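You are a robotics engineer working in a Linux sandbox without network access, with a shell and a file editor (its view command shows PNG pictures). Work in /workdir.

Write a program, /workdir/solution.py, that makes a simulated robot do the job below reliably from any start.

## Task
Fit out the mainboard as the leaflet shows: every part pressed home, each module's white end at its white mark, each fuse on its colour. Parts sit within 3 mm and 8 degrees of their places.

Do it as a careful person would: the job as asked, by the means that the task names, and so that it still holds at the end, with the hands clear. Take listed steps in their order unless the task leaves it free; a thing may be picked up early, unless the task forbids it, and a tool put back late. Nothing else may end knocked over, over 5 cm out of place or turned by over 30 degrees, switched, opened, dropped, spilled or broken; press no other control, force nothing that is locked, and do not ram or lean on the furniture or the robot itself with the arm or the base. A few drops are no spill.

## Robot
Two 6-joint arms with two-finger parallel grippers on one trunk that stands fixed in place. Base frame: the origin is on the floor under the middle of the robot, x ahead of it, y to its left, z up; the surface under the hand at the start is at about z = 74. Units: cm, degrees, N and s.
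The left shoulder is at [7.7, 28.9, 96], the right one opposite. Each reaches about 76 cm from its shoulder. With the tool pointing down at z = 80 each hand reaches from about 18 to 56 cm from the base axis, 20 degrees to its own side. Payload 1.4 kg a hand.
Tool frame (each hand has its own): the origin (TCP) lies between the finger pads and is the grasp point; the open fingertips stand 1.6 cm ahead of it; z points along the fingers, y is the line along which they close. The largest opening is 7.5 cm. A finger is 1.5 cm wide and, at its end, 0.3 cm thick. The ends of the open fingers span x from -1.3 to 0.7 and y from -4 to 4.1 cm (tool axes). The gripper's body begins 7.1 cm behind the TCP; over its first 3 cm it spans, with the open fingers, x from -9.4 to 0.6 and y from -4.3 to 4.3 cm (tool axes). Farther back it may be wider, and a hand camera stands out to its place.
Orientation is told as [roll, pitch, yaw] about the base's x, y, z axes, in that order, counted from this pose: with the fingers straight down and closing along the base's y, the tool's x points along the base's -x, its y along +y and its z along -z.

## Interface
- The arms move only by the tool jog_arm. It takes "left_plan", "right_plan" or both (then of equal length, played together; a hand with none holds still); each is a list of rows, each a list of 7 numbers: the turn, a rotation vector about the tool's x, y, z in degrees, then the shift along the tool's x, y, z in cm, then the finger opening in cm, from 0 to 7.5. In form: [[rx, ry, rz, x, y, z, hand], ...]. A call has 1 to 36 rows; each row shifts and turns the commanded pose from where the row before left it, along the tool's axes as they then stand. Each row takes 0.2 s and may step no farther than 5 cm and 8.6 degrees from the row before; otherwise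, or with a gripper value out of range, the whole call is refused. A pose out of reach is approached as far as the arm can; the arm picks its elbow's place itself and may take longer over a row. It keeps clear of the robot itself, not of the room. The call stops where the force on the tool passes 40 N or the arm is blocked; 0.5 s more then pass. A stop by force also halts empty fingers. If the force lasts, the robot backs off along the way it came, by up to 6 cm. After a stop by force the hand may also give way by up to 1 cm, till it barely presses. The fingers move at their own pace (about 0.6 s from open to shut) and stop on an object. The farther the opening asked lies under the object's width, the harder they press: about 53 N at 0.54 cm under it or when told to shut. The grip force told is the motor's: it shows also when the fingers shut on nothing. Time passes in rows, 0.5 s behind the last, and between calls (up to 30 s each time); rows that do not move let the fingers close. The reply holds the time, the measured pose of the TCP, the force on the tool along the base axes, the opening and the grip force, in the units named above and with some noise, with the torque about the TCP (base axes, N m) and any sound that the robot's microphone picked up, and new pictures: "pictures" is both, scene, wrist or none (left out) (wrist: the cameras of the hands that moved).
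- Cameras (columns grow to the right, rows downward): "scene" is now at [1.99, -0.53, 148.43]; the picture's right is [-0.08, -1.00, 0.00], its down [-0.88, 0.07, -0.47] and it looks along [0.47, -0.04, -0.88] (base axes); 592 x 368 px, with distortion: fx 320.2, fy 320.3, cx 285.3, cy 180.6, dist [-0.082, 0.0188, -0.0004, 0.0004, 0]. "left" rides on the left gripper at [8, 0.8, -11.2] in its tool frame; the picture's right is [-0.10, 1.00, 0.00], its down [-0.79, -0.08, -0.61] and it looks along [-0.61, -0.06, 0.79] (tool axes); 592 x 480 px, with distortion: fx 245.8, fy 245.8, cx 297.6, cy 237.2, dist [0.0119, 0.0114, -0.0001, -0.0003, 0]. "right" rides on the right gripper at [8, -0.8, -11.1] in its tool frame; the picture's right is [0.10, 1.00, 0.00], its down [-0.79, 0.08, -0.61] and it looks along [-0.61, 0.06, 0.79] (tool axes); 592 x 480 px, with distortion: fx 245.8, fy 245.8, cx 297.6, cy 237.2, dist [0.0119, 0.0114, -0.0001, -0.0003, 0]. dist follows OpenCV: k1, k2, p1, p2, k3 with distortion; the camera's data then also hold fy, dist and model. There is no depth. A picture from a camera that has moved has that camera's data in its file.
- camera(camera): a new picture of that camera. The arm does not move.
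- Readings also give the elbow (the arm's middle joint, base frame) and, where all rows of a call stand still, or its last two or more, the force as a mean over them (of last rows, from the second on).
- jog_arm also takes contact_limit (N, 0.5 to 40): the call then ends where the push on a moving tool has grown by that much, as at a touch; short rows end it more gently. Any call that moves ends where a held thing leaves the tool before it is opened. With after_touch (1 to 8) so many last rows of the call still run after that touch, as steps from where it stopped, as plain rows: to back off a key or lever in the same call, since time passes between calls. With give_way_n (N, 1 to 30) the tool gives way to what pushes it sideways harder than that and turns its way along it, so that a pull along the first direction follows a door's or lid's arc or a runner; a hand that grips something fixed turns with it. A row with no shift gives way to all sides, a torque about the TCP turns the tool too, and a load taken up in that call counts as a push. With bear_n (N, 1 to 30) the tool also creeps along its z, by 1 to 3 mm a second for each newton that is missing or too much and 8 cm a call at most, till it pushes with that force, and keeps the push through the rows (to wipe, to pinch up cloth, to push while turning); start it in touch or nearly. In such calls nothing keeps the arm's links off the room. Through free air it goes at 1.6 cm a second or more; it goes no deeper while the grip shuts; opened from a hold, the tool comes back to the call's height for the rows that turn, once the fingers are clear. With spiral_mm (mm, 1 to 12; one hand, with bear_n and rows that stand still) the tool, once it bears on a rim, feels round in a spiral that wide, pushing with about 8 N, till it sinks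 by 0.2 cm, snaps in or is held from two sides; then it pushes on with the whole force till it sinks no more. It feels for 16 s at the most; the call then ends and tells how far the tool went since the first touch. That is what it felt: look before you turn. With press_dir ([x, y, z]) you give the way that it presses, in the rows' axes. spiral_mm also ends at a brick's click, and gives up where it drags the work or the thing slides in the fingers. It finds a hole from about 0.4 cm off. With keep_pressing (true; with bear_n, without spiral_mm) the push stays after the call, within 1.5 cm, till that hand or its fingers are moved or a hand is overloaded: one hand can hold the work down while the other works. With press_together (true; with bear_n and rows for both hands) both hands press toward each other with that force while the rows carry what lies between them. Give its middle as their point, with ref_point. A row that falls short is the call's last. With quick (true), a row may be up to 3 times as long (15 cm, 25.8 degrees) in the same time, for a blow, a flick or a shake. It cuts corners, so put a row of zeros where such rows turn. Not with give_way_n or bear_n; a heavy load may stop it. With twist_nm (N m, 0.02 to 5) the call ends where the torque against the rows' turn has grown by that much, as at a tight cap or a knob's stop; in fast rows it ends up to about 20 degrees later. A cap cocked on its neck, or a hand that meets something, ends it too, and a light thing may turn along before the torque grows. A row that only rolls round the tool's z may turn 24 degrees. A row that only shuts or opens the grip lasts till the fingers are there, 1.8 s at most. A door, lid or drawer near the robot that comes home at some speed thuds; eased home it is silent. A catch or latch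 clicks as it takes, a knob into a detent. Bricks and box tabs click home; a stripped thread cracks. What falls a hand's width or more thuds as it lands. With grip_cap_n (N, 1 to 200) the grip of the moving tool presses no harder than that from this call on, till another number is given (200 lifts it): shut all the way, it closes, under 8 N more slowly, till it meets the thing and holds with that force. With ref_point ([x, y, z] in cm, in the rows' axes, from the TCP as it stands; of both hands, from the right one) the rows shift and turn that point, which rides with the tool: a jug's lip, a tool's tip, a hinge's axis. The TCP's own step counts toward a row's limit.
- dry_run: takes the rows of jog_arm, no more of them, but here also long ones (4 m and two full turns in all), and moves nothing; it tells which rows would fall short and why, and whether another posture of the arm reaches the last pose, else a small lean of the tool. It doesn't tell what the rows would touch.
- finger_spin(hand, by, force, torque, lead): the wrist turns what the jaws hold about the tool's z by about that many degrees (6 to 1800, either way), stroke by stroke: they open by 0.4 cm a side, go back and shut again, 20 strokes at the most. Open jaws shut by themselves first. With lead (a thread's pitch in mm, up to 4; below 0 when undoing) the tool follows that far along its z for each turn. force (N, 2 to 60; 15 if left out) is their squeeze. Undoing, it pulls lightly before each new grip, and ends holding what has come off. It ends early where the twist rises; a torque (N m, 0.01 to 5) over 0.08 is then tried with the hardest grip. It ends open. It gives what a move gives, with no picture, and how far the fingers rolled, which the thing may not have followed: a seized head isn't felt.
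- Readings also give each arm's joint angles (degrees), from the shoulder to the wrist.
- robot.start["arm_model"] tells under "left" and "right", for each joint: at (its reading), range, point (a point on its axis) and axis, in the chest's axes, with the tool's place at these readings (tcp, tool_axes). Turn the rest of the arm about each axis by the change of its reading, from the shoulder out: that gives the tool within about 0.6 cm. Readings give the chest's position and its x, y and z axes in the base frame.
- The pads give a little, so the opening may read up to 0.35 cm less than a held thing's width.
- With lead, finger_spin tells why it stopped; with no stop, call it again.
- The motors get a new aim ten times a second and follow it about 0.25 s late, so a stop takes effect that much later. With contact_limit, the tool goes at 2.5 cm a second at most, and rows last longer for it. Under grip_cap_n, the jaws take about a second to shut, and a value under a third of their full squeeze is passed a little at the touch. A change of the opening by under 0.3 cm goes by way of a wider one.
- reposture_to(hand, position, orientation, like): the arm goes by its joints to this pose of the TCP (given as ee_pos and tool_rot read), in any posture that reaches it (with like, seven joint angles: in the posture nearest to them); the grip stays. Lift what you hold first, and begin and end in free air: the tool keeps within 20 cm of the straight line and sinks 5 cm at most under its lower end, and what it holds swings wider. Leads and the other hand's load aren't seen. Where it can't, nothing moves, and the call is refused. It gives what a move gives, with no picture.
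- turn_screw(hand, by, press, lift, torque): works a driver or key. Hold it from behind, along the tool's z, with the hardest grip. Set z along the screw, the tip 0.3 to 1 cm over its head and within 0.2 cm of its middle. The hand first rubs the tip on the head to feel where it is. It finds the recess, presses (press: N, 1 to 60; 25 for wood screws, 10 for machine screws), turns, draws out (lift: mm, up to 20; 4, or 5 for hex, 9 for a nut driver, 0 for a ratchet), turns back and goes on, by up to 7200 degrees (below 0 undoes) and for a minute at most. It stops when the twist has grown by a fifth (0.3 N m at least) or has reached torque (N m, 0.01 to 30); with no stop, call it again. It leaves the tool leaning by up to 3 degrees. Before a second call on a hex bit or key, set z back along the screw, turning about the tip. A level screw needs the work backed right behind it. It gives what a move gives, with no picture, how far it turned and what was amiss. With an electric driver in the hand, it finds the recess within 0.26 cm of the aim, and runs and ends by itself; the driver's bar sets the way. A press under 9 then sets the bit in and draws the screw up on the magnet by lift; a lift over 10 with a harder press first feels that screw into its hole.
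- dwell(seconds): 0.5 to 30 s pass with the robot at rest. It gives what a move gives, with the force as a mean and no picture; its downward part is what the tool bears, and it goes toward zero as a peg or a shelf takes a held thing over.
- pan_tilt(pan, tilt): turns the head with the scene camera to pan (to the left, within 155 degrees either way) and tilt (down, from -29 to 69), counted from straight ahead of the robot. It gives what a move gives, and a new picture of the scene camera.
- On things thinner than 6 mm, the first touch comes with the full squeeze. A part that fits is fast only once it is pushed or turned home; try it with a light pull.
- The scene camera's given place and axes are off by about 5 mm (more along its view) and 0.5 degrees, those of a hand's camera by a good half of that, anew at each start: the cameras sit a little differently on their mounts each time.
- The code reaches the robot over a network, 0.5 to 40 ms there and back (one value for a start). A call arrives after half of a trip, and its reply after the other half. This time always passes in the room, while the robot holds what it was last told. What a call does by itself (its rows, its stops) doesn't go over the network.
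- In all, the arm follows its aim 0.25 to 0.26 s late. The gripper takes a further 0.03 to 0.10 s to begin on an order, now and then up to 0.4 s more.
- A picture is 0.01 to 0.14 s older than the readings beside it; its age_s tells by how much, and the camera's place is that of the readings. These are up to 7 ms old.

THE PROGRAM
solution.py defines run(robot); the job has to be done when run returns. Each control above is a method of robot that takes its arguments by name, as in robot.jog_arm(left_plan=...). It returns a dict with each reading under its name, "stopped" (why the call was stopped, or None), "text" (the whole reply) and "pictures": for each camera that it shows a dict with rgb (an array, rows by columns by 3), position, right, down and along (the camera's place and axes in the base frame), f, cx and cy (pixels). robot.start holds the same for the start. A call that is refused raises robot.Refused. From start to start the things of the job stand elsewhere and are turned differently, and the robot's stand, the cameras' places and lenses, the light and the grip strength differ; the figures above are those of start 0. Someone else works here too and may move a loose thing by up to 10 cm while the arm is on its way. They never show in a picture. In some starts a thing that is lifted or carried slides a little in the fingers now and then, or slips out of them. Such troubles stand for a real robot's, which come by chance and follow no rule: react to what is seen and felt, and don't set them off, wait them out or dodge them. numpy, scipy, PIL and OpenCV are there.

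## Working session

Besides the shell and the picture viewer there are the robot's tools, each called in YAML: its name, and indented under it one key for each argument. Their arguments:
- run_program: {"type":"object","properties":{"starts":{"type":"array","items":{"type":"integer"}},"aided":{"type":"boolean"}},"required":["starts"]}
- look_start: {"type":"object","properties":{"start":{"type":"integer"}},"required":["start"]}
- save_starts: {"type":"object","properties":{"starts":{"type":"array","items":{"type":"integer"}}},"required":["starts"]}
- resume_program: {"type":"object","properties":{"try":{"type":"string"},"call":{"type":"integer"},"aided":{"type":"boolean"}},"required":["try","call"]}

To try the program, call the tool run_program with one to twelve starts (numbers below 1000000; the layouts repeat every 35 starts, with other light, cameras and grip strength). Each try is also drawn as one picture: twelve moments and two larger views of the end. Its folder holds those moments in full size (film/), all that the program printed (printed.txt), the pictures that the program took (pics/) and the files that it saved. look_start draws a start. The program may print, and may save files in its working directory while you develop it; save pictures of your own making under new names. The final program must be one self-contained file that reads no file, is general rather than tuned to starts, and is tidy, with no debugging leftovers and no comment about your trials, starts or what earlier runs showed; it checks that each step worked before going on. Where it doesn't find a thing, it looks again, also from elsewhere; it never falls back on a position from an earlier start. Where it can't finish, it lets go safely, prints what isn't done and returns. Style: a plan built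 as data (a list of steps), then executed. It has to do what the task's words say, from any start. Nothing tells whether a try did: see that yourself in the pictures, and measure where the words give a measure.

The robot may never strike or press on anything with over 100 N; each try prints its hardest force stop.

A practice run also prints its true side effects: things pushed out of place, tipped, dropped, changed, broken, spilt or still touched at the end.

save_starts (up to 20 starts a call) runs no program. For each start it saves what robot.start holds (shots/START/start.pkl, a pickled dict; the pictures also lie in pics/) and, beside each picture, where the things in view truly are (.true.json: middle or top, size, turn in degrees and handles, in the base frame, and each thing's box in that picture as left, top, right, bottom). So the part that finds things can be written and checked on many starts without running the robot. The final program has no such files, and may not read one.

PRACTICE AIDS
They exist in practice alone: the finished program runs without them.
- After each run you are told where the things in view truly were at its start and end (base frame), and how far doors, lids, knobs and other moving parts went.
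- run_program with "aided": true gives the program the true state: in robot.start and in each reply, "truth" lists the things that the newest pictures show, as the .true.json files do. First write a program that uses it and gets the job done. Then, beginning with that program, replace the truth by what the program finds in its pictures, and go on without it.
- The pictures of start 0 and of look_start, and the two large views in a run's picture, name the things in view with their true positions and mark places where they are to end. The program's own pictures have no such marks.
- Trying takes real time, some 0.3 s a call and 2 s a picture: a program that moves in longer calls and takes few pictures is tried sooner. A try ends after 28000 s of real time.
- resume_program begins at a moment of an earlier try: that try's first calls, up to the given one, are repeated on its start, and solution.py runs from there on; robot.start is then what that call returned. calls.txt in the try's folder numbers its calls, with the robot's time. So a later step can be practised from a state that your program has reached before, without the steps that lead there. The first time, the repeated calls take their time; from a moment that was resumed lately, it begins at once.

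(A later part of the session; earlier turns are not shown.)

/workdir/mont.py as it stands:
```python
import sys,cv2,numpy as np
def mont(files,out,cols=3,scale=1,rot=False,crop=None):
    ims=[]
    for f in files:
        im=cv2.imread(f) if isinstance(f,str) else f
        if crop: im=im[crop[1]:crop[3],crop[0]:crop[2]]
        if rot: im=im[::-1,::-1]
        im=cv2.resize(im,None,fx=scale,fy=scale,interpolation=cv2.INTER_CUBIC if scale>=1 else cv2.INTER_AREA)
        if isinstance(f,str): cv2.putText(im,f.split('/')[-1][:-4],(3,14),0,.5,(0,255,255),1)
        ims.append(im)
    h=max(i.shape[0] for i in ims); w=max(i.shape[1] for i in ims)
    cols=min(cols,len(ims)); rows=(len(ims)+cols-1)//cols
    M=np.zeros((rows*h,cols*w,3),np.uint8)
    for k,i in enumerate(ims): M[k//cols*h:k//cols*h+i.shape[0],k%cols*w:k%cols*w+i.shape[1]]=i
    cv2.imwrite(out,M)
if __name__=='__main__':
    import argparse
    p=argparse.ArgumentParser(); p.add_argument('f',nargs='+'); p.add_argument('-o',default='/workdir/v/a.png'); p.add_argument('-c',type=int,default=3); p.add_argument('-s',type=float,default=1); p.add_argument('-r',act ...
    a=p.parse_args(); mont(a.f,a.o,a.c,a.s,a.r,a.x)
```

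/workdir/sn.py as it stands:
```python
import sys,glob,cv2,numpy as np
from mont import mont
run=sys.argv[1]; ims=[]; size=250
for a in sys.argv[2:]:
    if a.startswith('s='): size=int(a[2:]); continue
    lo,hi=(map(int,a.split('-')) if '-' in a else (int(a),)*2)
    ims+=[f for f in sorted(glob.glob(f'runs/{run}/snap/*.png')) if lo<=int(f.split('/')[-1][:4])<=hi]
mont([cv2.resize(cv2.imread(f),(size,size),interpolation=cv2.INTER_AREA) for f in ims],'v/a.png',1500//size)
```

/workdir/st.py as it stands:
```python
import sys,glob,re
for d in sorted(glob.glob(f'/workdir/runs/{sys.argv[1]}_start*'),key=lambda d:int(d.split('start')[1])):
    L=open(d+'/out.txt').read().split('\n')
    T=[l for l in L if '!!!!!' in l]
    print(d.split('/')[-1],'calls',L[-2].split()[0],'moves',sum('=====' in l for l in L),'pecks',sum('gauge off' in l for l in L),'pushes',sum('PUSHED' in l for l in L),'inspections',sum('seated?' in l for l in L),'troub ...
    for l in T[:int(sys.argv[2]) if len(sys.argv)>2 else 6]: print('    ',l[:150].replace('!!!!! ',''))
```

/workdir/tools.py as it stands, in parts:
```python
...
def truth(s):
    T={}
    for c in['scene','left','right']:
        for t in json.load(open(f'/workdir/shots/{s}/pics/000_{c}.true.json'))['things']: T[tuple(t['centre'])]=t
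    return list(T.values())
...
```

run_program:
  starts: [0,2,3,22]
  aided: true

```text
start 0: the program ran to its end; ended at 842 s after 429 calls; force stops 0; side effects: none; picture: runs/026_start0/film.png
truly, at the start (base frame, cm): processor module middle [52.2, 13.4, 74.7], turned -124.0 degrees; screen module middle [61.5, -5.0, 74.7], turned -133.0 degrees; driver module middle [30.0, 5.6, 75.1], turned -116.0 degrees; driver module middle [32.9, -0.3, 75.1], turned 141.0 degrees; driver module middle [54.1, 5.0, 75.1], turned 29.0 degrees; driver module middle [40.1, 15.0, 75.1], turned 148.0 degrees; driver module middle [59.5, 5.5, 75.1], turned -15.0 degrees; blue relay middle [48.8, -29.7, 75.1], turned 111.0 degrees; blue relay middle [42.5, -31.6, 75.1], turned -102.0 degrees; red fuse middle [24.9, 2.3, 74.2], turned 3.0 degrees; blue fuse middle [35.6, -13.5, 74.2], turned -106.0 degrees; yellow fuse middle [27.3, -1.5, 74.2], turned -25.0 degrees; terminal plug middle [30.4, 9.5, 75.0], turned -19.0 degrees; terminal plug middle [27.1, -28.2, 75.0], turned -34.0 degrees; terminal plug middle [34.9, -18.4, 75.0], turned 13.0 degrees; terminal plug middle [60.0, -16.2, 75.0], turned 12.0 degrees
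truly, at the end (base frame, cm): processor module middle [44.0, -1.0, 76.3], turned -90.0 degrees; screen module middle [43.8, -5.2, 76.3], turned -90.0 degrees; driver module middle [36.3, -3.0, 75.1], turned -88.0 degrees; driver module middle [49.2, -1.5, 76.7], turned -90.0 degrees; driver module middle [54.1, 5.0, 75.1], turned 29.0 degrees; driver module middle [40.1, 15.0, 75.1], turned 148.0 degrees; driver module middle [49.0, -5.9, 76.5], turned -89.0 degrees; blue relay middle [48.8, -29.7, 75.1], turned 111.0 degrees; blue relay middle [42.5, -31.6, 75.1], turned -102.0 degrees; red fuse middle [24.9, 2.3, 74.2], turned 3.0 degrees; blue fuse middle [35.6, -13.5, 74.2], turned -106.0 degrees; yellow fuse middle [27.3, -1.5, 74.2], turned -25.0 degrees; terminal plug middle [30.4, 9.5, 75.0], turned -19.0 degrees; terminal plug middle [27.1, -28.2, 75.0], turned -34.0 degrees; terminal plug middle [34.9, -18.4, 75.0], turned 13.0 degrees; terminal plug middle [60.0, -16.2, 75.0], turned 12.0 degrees
the driver module sits wrongly
driver module 2: the driver module sits too badly in the fingers
driver module 2: the driver module sits too badly in the fingers
driver module 2: the driver module sits too badly in the fingers
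driver module 2: the driver module sits too badly in the fingers
driver module 2: the driver module sits too badly in the fingers
driver module 2: the driver module sits too badly in the fingers
driver module 2: the driver module sits too badly in the fingers
driver module 2: the driver module sits too badly in the fingers
giving up on the driver module 2
Not done: driver module 2, driver module 3, driver module 4, driver module 5, relay 1, relay 2, red fuse, blue fuse, yellow fuse, terminal plug 1, terminal plug 2, terminal plug 3, terminal plug 4, terminal plug 5

start 2: the program ran to its end; ended at 1511 s after 734 calls; force stops 0; side effects: none; picture: runs/026_start2/film.png
truly, at the start (base frame, cm): processor module middle [54.9, 25.4, 74.7], turned 24.0 degrees; screen module middle [60.1, 23.1, 74.7], turned -166.0 degrees; driver module middle [31.7, 6.9, 75.1], turned -7.0 degrees; driver module middle [30.5, 26.4, 75.1], turned -104.0 degrees; driver module middle [49.3, 24.1, 75.1], turned 56.0 degrees; driver module middle [39.3, 27.7, 75.1], turned -111.0 degrees; driver module middle [41.8, 20.4, 75.1], turned 2.0 degrees; blue relay middle [37.3, -5.3, 75.1], turned 68.0 degrees; blue relay middle [60.8, -11.0, 75.1], turned 120.0 degrees; red fuse middle [27.1, 5.1, 74.2], turned 139.0 degrees; blue fuse middle [26.5, -8.1, 74.2], turned 68.0 degrees; yellow fuse middle [30.7, 18.4, 74.6], turned -109.0 degrees; terminal plug middle [52.9, -6.5, 75.0], turned -29.0 degrees; terminal plug middle [31.9, -2.4, 75.0], turned -103.0 degrees; terminal plug middle [60.2, -0.5, 75.0], turned -125.0 degrees; terminal plug middle [34.3, -11.6, 75.0], turned -117.0 degrees
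truly, at the end (base frame, cm): processor module middle [44.0, 14.0, 76.3], turned -90.0 degrees; screen module middle [43.8, 9.8, 76.3], turned -90.0 degrees; driver module middle [49.2, 13.5, 76.8], turned -90.0 degrees; driver module middle [49.2, -2.5, 76.7], turned -90.0 degrees; driver module middle [49.2, 1.5, 76.7], turned -90.0 degrees; driver module middle [49.2, 5.5, 76.7], turned -90.0 degrees; driver module middle [49.2, 9.5, 76.7], turned -90.0 degrees; blue relay middle [45.7, 5.0, 76.8], turned 90.0 degrees; blue relay middle [42.4, 5.0, 76.8], turned 90.0 degrees; red fuse middle [44.0, 1.1, 76.6], turned -89.0 degrees; blue fuse middle [26.5, -8.1, 74.2], turned 68.0 degrees; yellow fuse middle [30.7, 18.4, 74.6], turned -109.0 degrees; terminal plug middle [52.9, -6.5, 75.0], turned -29.0 degrees; terminal plug middle [31.9, -2.4, 75.0], turned -103.0 degrees; terminal plug middle [60.2, -0.5, 75.0], turned -125.0 degrees; terminal plug middle [34.3, -11.6, 75.0], turned -117.0 degrees
screen module: the screen module does not enter its socket
processor module: the processor module is not between the fingers
red fuse: the red fuse is not in its socket
red fuse: the red fuse is no longer where it was
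red fuse: the red fuse is no longer where it was
giving up on the red fuse
Not done: red fuse, blue fuse, yellow fuse, terminal plug 1, terminal plug 2, terminal plug 3, terminal plug 4, terminal plug 5

start 3: the program ran to its end; ended at 1558 s after 821 calls; force stops 0; side effects: none; picture: runs/026_start3/film.png
truly, at the start (base frame, cm): processor module middle [54.4, 24.1, 74.7], turned -64.0 degrees; screen module middle [65.2, 6.6, 74.7], turned -58.0 degrees; driver module middle [40.3, 16.9, 75.1], turned -70.0 degrees; driver module middle [33.2, 20.7, 75.1], turned 128.0 degrees; driver module middle [56.4, 19.6, 75.1], turned 104.0 degrees; driver module middle [41.5, 11.6, 75.1], turned 179.0 degrees; driver module middle [41.8, 20.5, 75.1], turned -100.0 degrees; blue relay middle [36.0, 12.6, 75.1], turned 178.0 degrees; blue relay middle [63.0, -4.6, 75.1], turned -147.0 degrees; red fuse middle [31.1, 0.9, 74.2], turned -82.0 degrees; blue fuse middle [30.7, -14.3, 74.2], turned -98.0 degrees; yellow fuse middle [31.4, 10.4, 74.2], turned 61.0 degrees; terminal plug middle [68.2, -15.6, 75.0], turned -122.0 degrees; terminal plug middle [34.9, -9.2, 75.0], turned -10.0 degrees; terminal plug middle [36.2, -14.9, 75.0], turned 6.0 degrees; terminal plug middle [62.6, -12.6, 75.0], turned -17.0 degrees
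truly, at the end (base frame, cm): processor module middle [49.0, 9.0, 76.3], turned -90.0 degrees; screen module middle [48.8, 4.8, 76.3], turned -90.0 degrees; driver module middle [54.2, -7.5, 76.7], turned -90.0 degrees; driver module middle [54.2, 4.5, 76.7], turned -90.0 degrees; driver module middle [54.2, -3.5, 76.7], turned -90.0 degrees; driver module middle [54.2, 8.5, 76.7], turned -90.0 degrees; driver module middle [54.2, 0.5, 76.7], turned -90.0 degrees; blue relay middle [50.7, 0.0, 76.8], turned 91.0 degrees; blue relay middle [38.3, 12.0, 75.1], turned 131.0 degrees; red fuse middle [31.1, 0.9, 74.2], turned -82.0 degrees; blue fuse middle [30.7, -14.3, 74.2], turned -98.0 degrees; yellow fuse middle [31.4, 10.4, 74.2], turned 61.0 degrees; terminal plug middle [68.2, -15.6, 75.0], turned -122.0 degrees; terminal plug middle [34.9, -9.2, 75.0], turned -10.0 degrees; terminal plug middle [36.2, -14.9, 75.0], turned 6.0 degrees; terminal plug middle [62.6, -12.6, 75.0], turned -17.0 degrees
screen module: the screen module is no longer where it was
screen module: the screen module is not between the fingers
screen module: the screen module does not enter its socket
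processor module: the processor module sits too badly in the fingers
processor module: the processor module sits too badly in the fingers
relay 1: the right hand fell short
relay 1: the relay sits too badly in the fingers
relay 1: the relay sits too badly in the fingers
relay 1: the relay sits too badly in the fingers
relay 1: the relay sits too badly in the fingers
relay 1: the relay sits too badly in the fingers
relay 1: the relay sits too badly in the fingers
relay 1: the relay sits too badly in the fingers
giving up on the relay 1
Not done: relay 1, relay 2, red fuse, blue fuse, yellow fuse, terminal plug 1, terminal plug 2, terminal plug 3, terminal plug 4, terminal plug 5

start 22: the program ran to its end; ended at 914 s after 435 calls; force stops 0; side effects: none; picture: runs/026_start22/film.png
truly, at the start (base frame, cm): processor module middle [46.2, 29.9, 74.7], turned -87.0 degrees; screen module middle [52.4, 11.3, 74.7], turned -96.0 degrees; driver module middle [24.0, 7.9, 75.1], turned 84.0 degrees; driver module middle [23.5, 27.6, 75.1], turned 23.0 degrees; driver module middle [32.7, 18.2, 75.1], turned -15.0 degrees; driver module middle [26.0, 17.6, 75.1], turned -71.0 degrees; driver module middle [46.9, 21.4, 75.1], turned 173.0 degrees; blue relay middle [39.9, -12.9, 75.1], turned 176.0 degrees; blue relay middle [32.4, -15.3, 75.1], turned -168.0 degrees; red fuse middle [21.1, -7.2, 74.4], turned 89.0 degrees; blue fuse middle [26.7, -10.3, 74.2], turned -178.0 degrees; yellow fuse middle [18.6, 7.9, 74.2], turned -106.0 degrees; terminal plug middle [19.0, -12.2, 75.0], turned -166.0 degrees; terminal plug middle [48.8, -20.2, 75.0], turned -48.0 degrees; terminal plug middle [25.9, -14.0, 75.0], turned 88.0 degrees;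 terminal plug middle [46.2, -13.4, 75.0], turned -107.0 degrees
truly, at the end (base frame, cm): processor module middle [34.0, 14.0, 76.3], turned -90.0 degrees; screen module middle [33.8, 9.8, 76.3], turned -90.0 degrees; driver module middle [27.0, 14.3, 75.1], turned 78.0 degrees; driver module middle [30.3, 23.4, 75.1], turned 11.0 degrees; driver module middle [39.2, 13.6, 76.8], turned -90.0 degrees; driver module middle [26.0, 17.6, 75.1], turned -71.0 degrees; driver module middle [46.9, 21.4, 75.1], turned 173.0 degrees; blue relay middle [39.9, -12.9, 75.1], turned 176.0 degrees; blue relay middle [32.4, -15.3, 75.1], turned -168.0 degrees; red fuse middle [21.1, -7.2, 74.4], turned 89.0 degrees; blue fuse middle [26.7, -10.3, 74.2], turned -178.0 degrees; yellow fuse middle [18.6, 7.9, 74.2], turned -106.0 degrees; terminal plug middle [19.0, -12.2, 75.0], turned -166.0 degrees; terminal plug middle [48.8, -20.2, 75.0], turned -48.0 degrees; terminal plug middle [25.9, -14.0, 75.0], turned 88.0 degrees; terminal plug middle [46.2, -13.4, 75.0], turned -107.0 degrees
screen module: the screen module does not enter its socket
driver module 1: the driver module is not in its socket
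driver module 1: the driver module is no longer where it was
driver module 1: the driver module does not enter its socket
driver module 1: the driver module sits too badly in the fingers
driver module 1: the driver module sits too badly in the fingers
driver module 1: the driver module is not in the hand
driver module 1: the driver module sits too badly in the fingers
driver module 1: the driver module sits too badly in the fingers
giving up on the driver module 1
Not done: driver module 1, driver module 2, driver module 3, driver module 4, driver module 5, relay 1, relay 2, red fuse, blue fuse, yellow fuse, terminal plug 1, terminal plug 2, terminal plug 3, terminal plug 4, terminal plug 5
```

```bash
cd /workdir; python3 st.py 026 4; for s in 0 2 3 22; do echo S$s; grep -E "seated\?" runs/026_start$s/out.txt | cut -c1-190 | sed 's/ module//g'; done
```

```text
026_start0 calls [425] moves 12 pecks 28 pushes 6 inspections 5 troubles 9
     [202] sits wrongly [-0.23 -0.44 -0.06 -1.03  0.6   0.48]
     [215] driver module 2 the driver module sits too badly in the fingers
     [242] driver module 2 the driver module sits too badly in the fingers
     [274] driver module 2 the driver module sits too badly in the fingers
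026_start2 calls [733] moves 20 pecks 71 pushes 23 inspections 13 troubles 5
     [124] screen module the screen module does not enter its socket
     [181] processor module the processor module is not between the fingers
     [533] red fuse the red fuse is not in its socket
     [702] red fuse the red fuse is no longer where it was
026_start3 calls [817] moves 25 pecks 77 pushes 22 inspections 11 troubles 13
     [62] screen module the screen module is no longer where it was
     [96] screen module the screen module is not between the fingers
     [199] screen module the screen module does not enter its socket
     [287] processor module the processor module sits too badly in the fingers
026_start22 calls [431] moves 12 pecks 56 pushes 14 inspections 4 troubles 9
     [113] screen module the screen module does not enter its socket
     [219] driver module 1 the driver module is not in its socket
     [234] driver module 1 the driver module is no longer where it was
     [293] driver module 1 the driver module does not enter its socket
S0
[84] seated? screen [0.7 0.7 0.7] [ 0.01 -0.    0.07  0.76 -0.25  0.31] ('screen', [43.8, -5.2, 76.3], -90.0, 0)
[115] seated? processor [0.8  0.81 0.82] [-0.01  0.02  0.04  1.62 -0.17 -0.06] ('processor', [44.0, -1.0, 76.3], -90.0, 0)
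[141] seated? driver [0.55 0.36 0.48] [-0.02  0.02 -0.03 -0.25 -0.81  1.37] ('driver', [49.2, -1.5, 76.7], -90.0, 2)
[191] seated? driver [0.5  0.51 0.52] [-0.14 -0.05  0.12  2.96 -0.82  0.96] ('driver', [49.0, -5.9, 76.5], -89.0, 0)
[202] seated? driver [0.43 0.29 0.56] [-0.23 -0.44 -0.06 -1.03  0.6   0.48] ('driver', [49.0, -5.9, 76.5], -89.0, 0)
S2
[166] seated? screen [0.72 0.73 0.73] [ 0.08 -0.04  0.18 -0.08  3.57 -1.11] ('screen', [43.9, 9.8, 76.5], -90.0, 6)
[177] seated? screen [0.72 0.72 0.71] [-0.02  0.    0.1  -1.33 -0.43 -0.25] ('screen', [43.8, 9.8, 76.3], -90.0, 0)
[226] seated? processor [0.87 0.87 0.87] [-0.01  0.    0.04 -0.21  0.22 -0.05] ('processor', [44.0, 14.0, 76.3], -90.0, 0)
[257] seated? driver [0.59 0.55 0.6 ] [-0.02 -0.03  0.07 -0.52 -2.24 -0.4 ] ('driver', [49.2, 13.5, 76.8], -90.0, 1)
[288] seated? driver [0.5  0.49 0.5 ] [-0.01 -0.01  0.06  5.67 -2.66 -0.3 ] ('driver', [49.2, 9.5, 76.8], -90.0, 1)
[297] seated? driver [0.6  0.6  0.61] [-0.04  0.01  0.09 -0.14 -1.34  1.23] ('driver', [49.2, 9.5, 76.7], -90.0, 0)
[322] seated? driver [0.54 0.54 0.51] [-0.05  0.    0.08  1.81 -1.97 -0.32] ('driver', [49.2, 5.5, 76.7], -90.0, 0)
[365] seated? driver [0.59 0.59 0.6 ] [-0.05  0.01  0.02  3.96  3.26  1.01] ('driver', [49.2, 1.5, 76.7], -90.0, 1)
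[376] seated? driver [0.53 0.54 0.45] [-0.03 -0.01  0.05 -0.59  0.   -0.27] ('driver', [49.2, 1.5, 76.7], -90.0, 2)
[424] seated? driver [0.61 0.61 0.54] [-0.05 -0.    0.05 -2.36 -0.79  0.08] ('driver', [49.2, -2.5, 76.7], -90.0, 0)
[451] seated? relay [0.78 0.78 0.79] [ 0.05 -0.01  0.05 -1.19  3.42 -0.03] ('blue relay', [45.7, 5.0, 76.8], 90.0, 3)
[474] seated? relay [0.79 0.8  0.81] [ 0.   -0.01  0.09  3.7  -0.29  0.3 ] ('blue relay', [42.4, 5.0, 76.8], 90.0, 2)
[533] seated? red fuse [0.39 0.43 0.43] [ 0.03 -0.01  0.01 -1.21  0.74  0.84] ('red fuse', [44.0, 1.1, 76.6], -89.0, 1)
S3
[258] seated? screen [0.71 0.72 0.63] [-0.01 -0.01  0.28 -1.8   0.84  0.19] ('screen', [48.8, 4.8, 76.6], -90.0, 2)
[271] seated? screen [0.45 0.46 0.18] [ 0.02 -0.02  0.   -1.2  -2.29 -0.24] ('screen', [48.8, 4.8, 76.3], -90.0, 3)
[378] seated? processor [0.82 0.83 0.81] [-0.03  0.01  0.07 -0.06  0.75 -0.43] ('processor', [49.0, 9.0, 76.3], -90.0, 0)
[406] seated? driver [0.53 0.52 0.5 ] [ 0.   -0.03 -0.08  3.6   2.71 -0.23] ('driver', [54.2, 8.5, 76.7], -90.0, 0)
[416] seated? driver [0.54 0.55 0.56] [-0.03  0.01  0.02  3.81  1.03  0.47] ('driver', [54.2, 8.5, 76.7], -90.0, 2)
[460] seated? driver [0.5  0.5  0.49] [-0.02  0.    0.01  2.9   0.36  1.11] ('driver', [54.2, 4.5, 76.7], -90.0, 1)
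[488] seated? driver [0.5  0.51 0.51] [-0.01  0.01  0.01  3.27  0.17  2.  ] ('driver', [54.2, 0.5, 76.7], -90.0, 2)
[541] seated? driver [0.56 0.56 0.54] [-0.02 -0.    0.06 -1.45 -0.15 -0.17] ('driver', [54.2, -3.5, 76.7], -90.0, 0)
[563] seated? driver [0.5  0.49 0.43] [-0.04 -0.01  0.18 -1.07  1.03  0.34] ('driver', [54.2, -7.5, 76.9], -89.0, 1)
[574] seated? driver [0.57 0.59 0.58] [-0.03 -0.03  0.04 -4.93 -0.98  0.02] ('driver', [54.2, -7.5, 76.7], -90.0, 0)
[583] seated? driver [0.58 0.59 0.6 ] [-0.03 -0.03  0.04 -5.14 -0.46 -0.26] ('driver', [54.2, -7.5, 76.7], -90.0, 0)
S22
[158] seated? screen [0.67 0.68 0.68] [-0.03  0.01  0.28 -0.02  2.89  0.42] ('screen', [33.8, 9.8, 76.5], -90.0, 2)
[167] seated? screen [0.75 0.75 0.75] [-0.    0.01  0.1  -1.19 -2.05  0.15] ('screen', [33.8, 9.8, 76.3], -90.0, 0)
[195] seated? processor [0.81 0.81 0.81] [-0.    0.    0.03 -0.1  -0.7   0.05] ('processor', [34.0, 14.0, 76.3], -90.0, 1)
[219] seated? driver [0.44 0.43 0.44] [0.04 0.01 0.01 2.52 0.72 0.96] ('driver', [39.2, 13.5, 76.7], -90.0, 0)
```

```bash
cd /workdir; python3 sn.py 026_start2 257 288 297 322 365 533 s=370; cp v/a.png v/b.png; python3 sn.py 026_start0 141 191 202 s=370; cat refit.py
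```

```text
from tools import *
def refit(p,mk,obs,fixed=(),its=8,pitch=.13,search=(2,2),w0=100):
    """obs: [view,pose,others,slack,expected,colour]"""
    keys=[k for k in p if k not in fixed]
    S=lambda p,c:Shape(mk(type('o',(),dict(p,c=c))),pitch)
    for it in range(its):
        H=np.eye(len(keys))*w0; g=np.zeros(len(keys)); qs=[]; cache={}
        for o in obs:
            v,pose,oth,slack,exp,col=o
            if col not in cache:
                sh=S(p,col); dP=[]
                for k in keys:
                    s2=S({**p,k:p[k]+1e-6},col); dP.append((s2.edge_points-sh.edge_points)/1e-6 if len(s2.edge_points)==len(sh.edge_points) else sh.edge_points*0)
                cache[col]=sh,np.array(dP)
            sh,dP=cache[col]
            f=fit(sh,pose,[v],oth,slack,search if it<its//2 else (2,2),exp); o[1]=f.pose; qs.append(f.share)
            e=find_edges(v,sh,f.pose,oth,search[0] if it<its//2 else 2); w=e.weight/(1+(e.offset/(search[0]/2 if it<its//2 else .5))**2); Jp=np.einsum('kij,ij->ik',dP[:,e.index],e.slopes[:,:3]); Jc=e.slopes
            ax=np.kron(np.eye(2),f.pose[:3,:3]); sl=np.asarray(slack,float); sl=np.diag(sl**2) if sl.ndim==1 else sl
            pr=np.zeros((7,7)); pr[:6,:6]=ax.T@np.linalg.inv(sl)@ax*.36; pr[6,6]=10
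            c=frame(sh.middle); pull=pr@np.r_[twist_between(f.pose@c,exp@c)@ax,0]
            A=np.linalg.inv(Jc.T@(Jc*w[:,None])+pr); B=Jp.T@(Jc*w[:,None])
            H+=Jp.T@(Jp*w[:,None])-B@A@B.T; g+=Jp.T@(w*e.offset)-B@A@(Jc.T@(w*e.offset)+pull)
        for k,d in zip(keys,np.linalg.solve(H,g)): p[k]+=d
    print(len(obs),np.mean(qs).round(2),{k:round(float(v),3) for k,v in p.items()})
    return S(p,obs[0][5])
```

View /workdir/v/b.png

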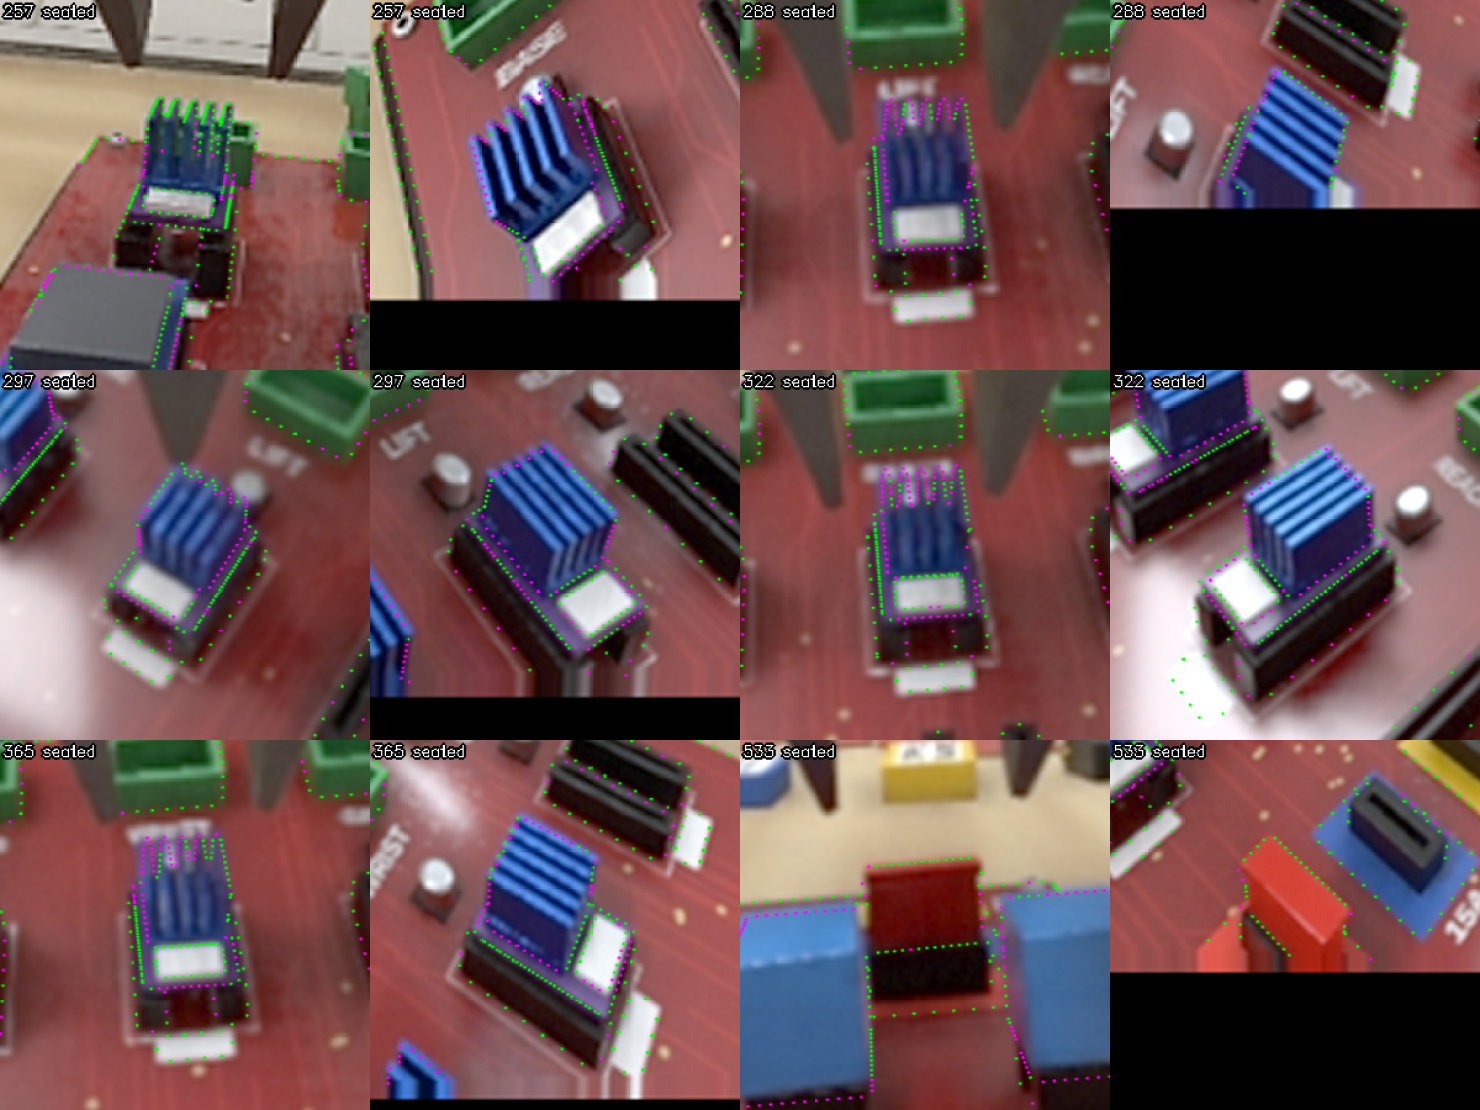

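```bash
cd /workdir; python3 -c "
from tools import *
seen=set()
for t in truth(3):
    if t['name'] not in seen: seen.add(t['name']); print({k:v for k,v in t.items() if k!='box'})
" | cut -c1-200; for s in 2 3 22; do echo S$s; grep -E "gauge|PUSHED|=====|!!!" runs/026_start$s/out.txt | awk -F'[][]' '($2<200)' | cut -c1-140 | sed 's/gauge off//; s/ module//' | head -42; done
```

```text
{'name': 'processor module', 'centre': [54.4, 24.1, 74.7], 'size': [1.8, 4.4, 1.4], 'yaw': -64.0, 'tilt': 0, 'foot_top_z': [74.0, 75.4]}
{'name': 'screen module', 'centre': [65.2, 6.6, 74.7], 'size': [2.8, 2.8, 1.4], 'yaw': -58.0, 'tilt': 0, 'foot_top_z': [74.0, 75.4]}
{'name': 'driver module', 'centre': [40.3, 16.9, 75.1], 'size': [1.5, 2.1, 2.3], 'yaw': -70.0, 'tilt': 0, 'foot_top_z': [74.0, 76.3]}
{'name': 'blue relay', 'centre': [36.0, 12.6, 75.1], 'size': [1.9, 1.5, 2.2], 'yaw': 178.0, 'tilt': 0, 'foot_top_z': [74.0, 76.1]}
{'name': 'red fuse', 'centre': [31.1, 0.9, 74.2], 'size': [0.6, 1.9, 1.9], 'yaw': -82.0, 'tilt': 87, 'foot_top_z': [73.9, 74.6]}
{'name': 'blue fuse', 'centre': [30.7, -14.3, 74.2], 'size': [0.6, 1.9, 1.9], 'yaw': -98.0, 'tilt': 87, 'foot_top_z': [73.9, 74.6]}
{'name': 'yellow fuse', 'centre': [31.4, 10.4, 74.2], 'size': [0.6, 1.9, 1.9], 'yaw': 61.0, 'tilt': 87, 'foot_top_z': [73.9, 74.6]}
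{'name': 'terminal plug', 'centre': [68.2, -15.6, 75.0], 'size': [2.1, 1.3, 2.0], 'yaw': -122.0, 'tilt': 0, 'foot_top_z': [74.0, 76.0]}
S2
[59] ===== screen left axis 1 tilt -23.41 [59.75 24.51 74.56] 0.84 Style(play=0.8, skew=0, cost=0) stop None
[74]  [-0.09  0.19  2.73  0.13 -0.02  0.12] F 0.10 ('screen', [44.0, 10.0, 78.9], -90.0, 1)
[76]  [ 0.18 -0.26  0.8  -0.06 -0.7  -0.36] F 6.80 ('screen', [44.2, 9.6, 77.0], -90.0, 1)
[78]  [-0.2  -0.02  0.67 -0.04 -0.35 -0.34] F 5.20 ('screen', [43.8, 9.8, 76.8], -90.0, 1)
[80]  [-0.19 -0.02  0.66  0.19 -0.41 -0.28] F 21.60 ('screen', [43.8, 9.8, 76.8], -90.0, 1)
[80] PUSHED screen try 1 sink 0.01 z 0.66 near 0.23
[82]  [-0.18 -0.02  0.67 -0.11 -0.16 -0.1 ] F 3.90 ('screen', [43.8, 9.8, 76.8], -90.0, 0)
[84]  [-0.19 -0.02  0.66  0.25 -0.31 -0.18] F 22.70 ('screen', [43.8, 9.8, 76.8], -90.0, 1)
[84] PUSHED screen try 2 sink 0.01 z 0.66 near 0.23
[86]  [-0.03 -0.02  0.79 -0.   -0.23 -0.09] F 5.90 ('screen', [44.0, 9.8, 77.0], -90.0, 1)
[88]  [-0.02 -0.02  0.76 -0.05 -0.31  0.19] F 24.70 ('screen', [44.0, 9.8, 76.9], -89.0, 0)
[88] PUSHED screen try 3 sink 0.03 z 0.76 near 0.39
[90]  [ 0.01  0.02  0.79  0.03 -0.12 -0.04] F 4.30 ('screen', [44.0, 9.8, 77.0], -90.0, 1)
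[92]  [ 0.    0.02  0.76 -0.03 -0.19  0.23] F 22.50 ('screen', [44.0, 9.8, 76.9], -89.0, 0)
[92] PUSHED screen try 4 sink 0.03 z 0.76 near 0.40
[94]  [-0.17 -0.02  0.69 -0.16  0.39 -0.06] F 4.70 ('screen', [43.8, 9.8, 76.9], -90.0, 1)
[96]  [-0.19 -0.02  0.66 -0.19  0.36 -0.15] F 23.30 ('screen', [43.8, 9.8, 76.8], -90.0, 1)
[96] PUSHED screen try 5 sink 0.02 z 0.66 near 0.22
[98]  [ 0.03  0.07  0.79  0.01 -0.1   0.04] F 5.10 ('screen', [44.1, 9.9, 77.0], -89.0, 1)
[100]  [ 0.04  0.07  0.76 -0.03 -0.18  0.35] F 23.40 ('screen', [44.1, 9.9, 76.9], -89.0, 0)
[100] PUSHED screen try 6 sink 0.03 z 0.76 near 0.42
[102]  [-0.03  0.14  0.8  -0.03  0.13 -0.03] F 6.00 ('screen', [44.0, 10.0, 77.0], -89.0, 1)
[104]  [-0.03  0.14  0.77 -0.1  -0.18  0.23] F 22.50 ('screen', [44.0, 10.0, 76.9], -89.0, 0)
[104] PUSHED screen try 7 sink 0.03 z 0.77 near 0.41
[106]  [-0.08  0.2   0.79  0.13 -0.11  0.23] F 3.90 ('screen', [43.9, 10.0, 77.0], -89.0, 1)
[108]  [-0.12  0.21  0.8   0.25  0.02  0.09] F 2.70 ('screen', [43.9, 10.0, 77.0], -89.0, 1)
[110]  [-0.11  0.14  0.79  0.21  0.02 -0.01] F 5.20 ('screen', [43.9, 10.0, 77.0], -89.0, 1)
[112]  [-0.12  0.14  0.76  0.25 -0.06  0.3 ] F 24.30 ('screen', [43.9, 10.0, 76.9], -89.0, 1)
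[112] PUSHED screen try 10 sink 0.03 z 0.76 near 0.36
[114]  [-0.19 -0.02  0.67  0.    0.38 -0.08] F 5.90 ('screen', [43.8, 9.8, 76.8], -89.0, 1)
[116]  [-0.19 -0.02  0.66  0.39  0.35 -0.1 ] F 22.10 ('screen', [43.8, 9.8, 76.8], -89.0, 1)
[116] PUSHED screen try 11 sink 0.01 z 0.66 near 0.22
[118]  [-0.05 -0.02  0.79 -0.13  0.04  0.02] F 5.20 ('screen', [44.0, 9.8, 77.0], -89.0, 0)
[120]  [-0.17 -0.02  0.66  0.24  0.05 -0.26] F 22.00 ('screen', [43.8, 9.8, 76.8], -90.0, 1)
[120] PUSHED screen try 12 sink 0.14 z 0.66 near 0.23
[122]  [-0.14 -0.02  0.73 -0.25 -0.09 -0.05] F 4.60 ('screen', [43.9, 9.8, 76.9], -89.0, 0)
[124]  [-0.18 -0.02  0.66  0.13 -0.13 -0.27] F 22.60 ('screen', [43.8, 9.8, 76.8], -90.0, 1)
[124] PUSHED screen try 13 sink 0.06 z 0.66 near 0.23
[124] !!!!! screen the screen module does not enter its socket
[139] ===== screen left axis 1 tilt -0.66 [35.72 11.83 74.74] 0.82 Style(play=0.8, skew=0, cost=0) stop None
[154]  [-0.16 -0.4   3.16 -0.38 -0.28 -0.24] F -0.20 ('screen', [43.6, 9.4, 79.4], -90.0, 4)
[156]  [ 0.05 -0.04  0.47 -0.19  0.09 -0.2 ] F 4.60 ('screen', [43.8, 9.8, 76.7], -90.0, 4)
S3
[57] ===== screen left axis 0 tilt -42.07 [66.32  5.32 74.61] 0.80 Style(play=0.5, skew=12, cost=3.0) stop [36.25 27.75]
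[62] !!!!! screen the screen module is no longer where it was
[82] ===== screen left axis 1 tilt -43.33 [66.4   5.4  74.59] 0.79 Style(play=0.5, skew=-25, cost=4.083333333333334) stop [35.75 32.7
[96] !!!!! screen the screen module is not between the fingers
[119] ===== screen left axis 0 tilt -42.39 [66.28  5.5  74.74] 0.79 Style(play=0.5, skew=25, cost=4.083333333333334) stop [36.25 27.7
[136] ===== screen left axis 1 tilt -12.03 [36.1  28.02 74.7 ] 1.00 Style(play=0.8, skew=0, cost=0) stop None
[138] ===== screen left axis 1 tilt -12.05 [36.24 26.66 74.61] 1.00 Style(play=0.8, skew=0, cost=0) stop None
[149]  [ 0.2  -0.04  3.17 -0.24 -0.42  0.25] F 0.60 ('screen', [49.0, 4.7, 79.4], -89.0, 1)
[151]  [-0.04  0.01  0.45  0.48 -0.09 -0.18] F 6.10 ('screen', [48.8, 4.8, 76.7], -90.0, 2)
[153]  [-0.05  0.01  0.33  0.92 -0.43 -0.26] F 23.30 ('screen', [48.8, 4.8, 76.6], -90.0, 2)
[153] PUSHED screen try 0 sink 0.12 z 0.33 near 0.02
[155]  [ 0.28 -0.12  0.7   0.   -0.41 -0.65] F 6.70 ('screen', [49.1, 4.7, 77.0], -90.0, 1)
[157]  [-0.01  0.01  0.46  0.1   0.2  -0.07] F 5.70 ('screen', [48.8, 4.8, 76.7], -90.0, 2)
[159]  [-0.01  0.01  0.34  0.29  0.14 -0.  ] F 24.70 ('screen', [48.8, 4.8, 76.6], -90.0, 2)
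[159] PUSHED screen try 2 sink 0.12 z 0.34 near 0.02
[161]  [ 0.32 -0.23  0.69 -0.15 -0.07  0.11] F 6.20 ('screen', [49.2, 4.6, 77.0], -90.0, 1)
[163]  [-0.01  0.    0.47  0.08  0.41 -0.27] F 6.60 ('screen', [48.8, 4.8, 76.7], -90.0, 2)
[165]  [-0.02  0.01  0.35  0.16  0.32  0.03] F 23.80 ('screen', [48.8, 4.8, 76.6], -90.0, 2)
[165] PUSHED screen try 4 sink 0.12 z 0.35 near 0.02
[167]  [ 0.24 -0.1   0.7  -0.09 -0.02  0.24] F 6.00 ('screen', [49.1, 4.7, 77.0], -90.0, 1)
[169]  [ 0.3  -0.12  0.68  0.03  0.13  0.14] F 24.20 ('screen', [49.1, 4.7, 76.9], -90.0, 1)
[169] PUSHED screen try 5 sink 0.03 z 0.68 near 0.49
[171]  [ 0.27 -0.11  0.7  -0.28 -0.31  0.04] F 5.80 ('screen', [49.1, 4.7, 77.0], -90.0, 1)
[173]  [ 0.31 -0.13  0.67 -0.17 -0.24  0.13] F 24.90 ('screen', [49.1, 4.7, 76.9], -90.0, 1)
[173] PUSHED screen try 6 sink 0.03 z 0.67 near 0.50
[175]  [-0.01 -0.    0.5  -0.06  0.39  0.04] F 5.10 ('screen', [48.8, 4.8, 76.8], -90.0, 2)
[177]  [-0.01 -0.    0.33  0.4   0.83  0.01] F 23.80 ('screen', [48.8, 4.8, 76.6], -90.0, 2)
[177] PUSHED screen try 7 sink 0.16 z 0.33 near 0.02
[179]  [ 0.28 -0.13  0.7  -0.15 -0.17 -0.25] F 6.60 ('screen', [49.1, 4.7, 77.0], -90.0, 1)
[181]  [ 0.22 -0.04  0.7  -0.18 -0.1  -0.02] F 7.50 ('screen', [49.1, 4.8, 77.0], -90.0, 1)
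[183]  [ 0.26 -0.06  0.67 -0.24 -0.25 -0.02] F 24.80 ('screen', [49.1, 4.7, 76.9], -90.0, 1)
[183] PUSHED screen try 9 sink 0.03 z 0.67 near 0.45
[185]  [-0.06 -0.    0.45 -0.22 -0.11  0.13] F 6.00 ('screen', [48.8, 4.8, 76.7], -90.0, 1)
[187]  [-0.05 -0.    0.35  0.05 -0.07  0.11] F 24.00 ('screen', [48.8, 4.8, 76.6], -90.0, 1)
[187] PUSHED screen try 10 sink 0.10 z 0.35 near 0.02
[189]  [ 0.21 -0.05  0.7   0.17  0.36 -0.04] F 6.00 ('screen', [49.1, 4.7, 77.0], -90.0, 2)
[191]  [ 0.27 -0.08  0.68  0.1   0.24 -0.02] F 25.80 ('screen', [49.1, 4.7, 76.9], -90.0, 2)
[191] PUSHED screen try 11 sink 0.03 z 0.68 near 0.47
[193]  [-0.23  0.06  0.68 -0.12 -0.17  0.16] F 8.40 ('screen', [48.6, 4.9, 76.9], -90.0, 1)
[195]  [-0.2   0.04  0.66 -0.04 -0.06  0.25] F 25.30 ('screen', [48.6, 4.8, 76.9], -90.0, 1)
[195] PUSHED screen try 12 sink 0.03 z 0.66 near 0.15
[197]  [-0.01 -0.01  0.47  0.21 -0.03 -0.22] F 6.30 ('screen', [48.8, 4.8, 76.7], -90.0, 1)
S22
[52] ===== screen left axis 1 tilt -12.72 [52.3  11.34 74.82] 0.84 Style(play=0.8, skew=0, cost=0) stop None
[63]  [ 0.12  0.08  2.77 -0.17 -0.38 -0.2 ] F -0.40 ('screen', [34.1, 9.9, 78.9], -91.0, 1)
[65]  [ 0.26 -0.26  0.8   0.01 -0.91 -0.15] F 5.90 ('screen', [34.2, 9.6, 77.0], -90.0, 1)
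[67]  [-0.17 -0.01  0.63  0.13 -0.35 -0.13] F 3.70 ('screen', [33.8, 9.8, 76.8], -90.0, 1)
[69]  [-0.18 -0.    0.49  0.61 -0.74  0.03] F 22.30 ('screen', [33.8, 9.8, 76.6], -90.0, 1)
[69] PUSHED screen try 1 sink 0.15 z 0.49 near 0.02
[71]  [-0.14 -0.01  0.61  0.02 -0.03 -0.16] F 5.20 ('screen', [33.8, 9.8, 76.8], -90.0, 1)
[73]  [-0.15 -0.01  0.49  0.38 -0.19 -0.06] F 23.30 ('screen', [33.8, 9.8, 76.6], -90.0, 1)
[73] PUSHED screen try 2 sink 0.12 z 0.49 near 0.04
[75]  [-0.16 -0.01  0.56  0.19  0.08  0.06] F 5.50 ('screen', [33.8, 9.8, 76.7], -90.0, 1)
[77]  [-0.16 -0.01  0.49  0.53 -0.35  0.01] F 22.70 ('screen', [33.8, 9.8, 76.6], -90.0, 1)
[77] PUSHED screen try 3 sink 0.07 z 0.49 near 0.03
[79]  [-0.13 -0.01  0.67 -0.06  0.07 -0.19] F 6.00 ('screen', [33.8, 9.8, 76.8], -90.0, 1)
[81]  [-0.15 -0.01  0.5   0.24 -0.13 -0.22] F 22.30 ('screen', [33.8, 9.8, 76.7], -90.0, 1)
[81] PUSHED screen try 4 sink 0.17 z 0.50 near 0.04
[83]  [-0.13 -0.01  0.62 -0.18  0.07 -0.3 ] F 5.30 ('screen', [33.8, 9.8, 76.8], -90.0, 1)
[85]  [-0.14 -0.01  0.49  0.28  0.12  0.01] F 23.00 ('screen', [33.8, 9.8, 76.6], -90.0, 1)
[85] PUSHED screen try 5 sink 0.13 z 0.49 near 0.05
[87]  [-0.12 -0.01  0.66  0.01  0.13 -0.05] F 4.50 ('screen', [33.8, 9.8, 76.8], -90.0, 1)
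[89]  [-0.15 -0.01  0.49  0.34 -0.01  0.15] F 22.40 ('screen', [33.8, 9.8, 76.6], -90.0, 1)
[89] PUSHED screen try 6 sink 0.17 z 0.49 near 0.04
[91]  [ 0.05 -0.13  0.81 -0.16 -0.16  0.05] F 7.40 ('screen', [34.0, 9.7, 77.0], -90.0, 1)
[93]  [-0.13 -0.01  0.56  0.11  0.1  -0.14] F 7.10 ('screen', [33.8, 9.8, 76.7], -90.0, 1)
[95]  [-0.14 -0.01  0.49  0.51  0.04  0.28] F 23.10 ('screen', [33.8, 9.8, 76.6], -89.0, 1)
[95] PUSHED screen try 8 sink 0.07 z 0.49 near 0.05
[97]  [-0.13 -0.01  0.56 -0.15  0.27  0.13] F 5.30 ('screen', [33.8, 9.8, 76.7], -90.0, 1)
[99]  [-0.13 -0.01  0.49  0.28  0.04  0.04] F 23.30 ('screen', [33.8, 9.8, 76.6], -90.0, 1)
[99] PUSHED screen try 9 sink 0.06 z 0.49 near 0.06
[101]  [-0.13 -0.01  0.55  0.17  0.16 -0.14] F 6.00 ('screen', [33.8, 9.8, 76.7], -90.0, 1)
[103]  [-0.13 -0.01  0.49  0.49 -0.09 -0.09] F 24.00 ('screen', [33.8, 9.8, 76.6], -90.0, 1)
[103] PUSHED screen try 10 sink 0.06 z 0.49 near 0.06
[105]  [ 0.14 -0.15  0.8  -0.18 -0.31  0.01] F 8.70 ('screen', [34.1, 9.7, 77.0], -90.0, 1)
[107]  [-0.13 -0.01  0.57 -0.02  0.08  0.16] F 5.70 ('screen', [33.8, 9.8, 76.7], -89.0, 1)
[109]  [-0.14 -0.01  0.49  0.52 -0.26  0.14] F 23.70 ('screen', [33.8, 9.8, 76.6], -89.0, 1)
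[109] PUSHED screen try 12 sink 0.09 z 0.49 near 0.05
[111]  [-0.13 -0.02  0.57  0.44  0.   -0.15] F 5.00 ('screen', [33.8, 9.8, 76.7], -90.0, 1)
[113]  [-0.14 -0.01  0.49  0.49 -0.14 -0.03] F 24.30 ('screen', [33.8, 9.8, 76.6], -90.0, 1)
[113] PUSHED screen try 13 sink 0.08 z 0.49 near 0.05
[113] !!!!! screen the screen module does not enter its socket
[130] ===== screen left axis 1 tilt 11.24 [39.32 22.8  74.67] 0.83 Style(play=0.8, skew=0, cost=0) stop None
[144]  [ 0.22  0.09  2.87 -0.14 -0.55  0.55] F 0.80 ('screen', [34.1, 9.9, 79.0], -89.0, 1)
[146]  [ 0.15 -0.07  0.86 -0.2   0.2  -0.18] F 6.80 ('screen', [34.0, 9.7, 77.0], -90.0, 1)
```

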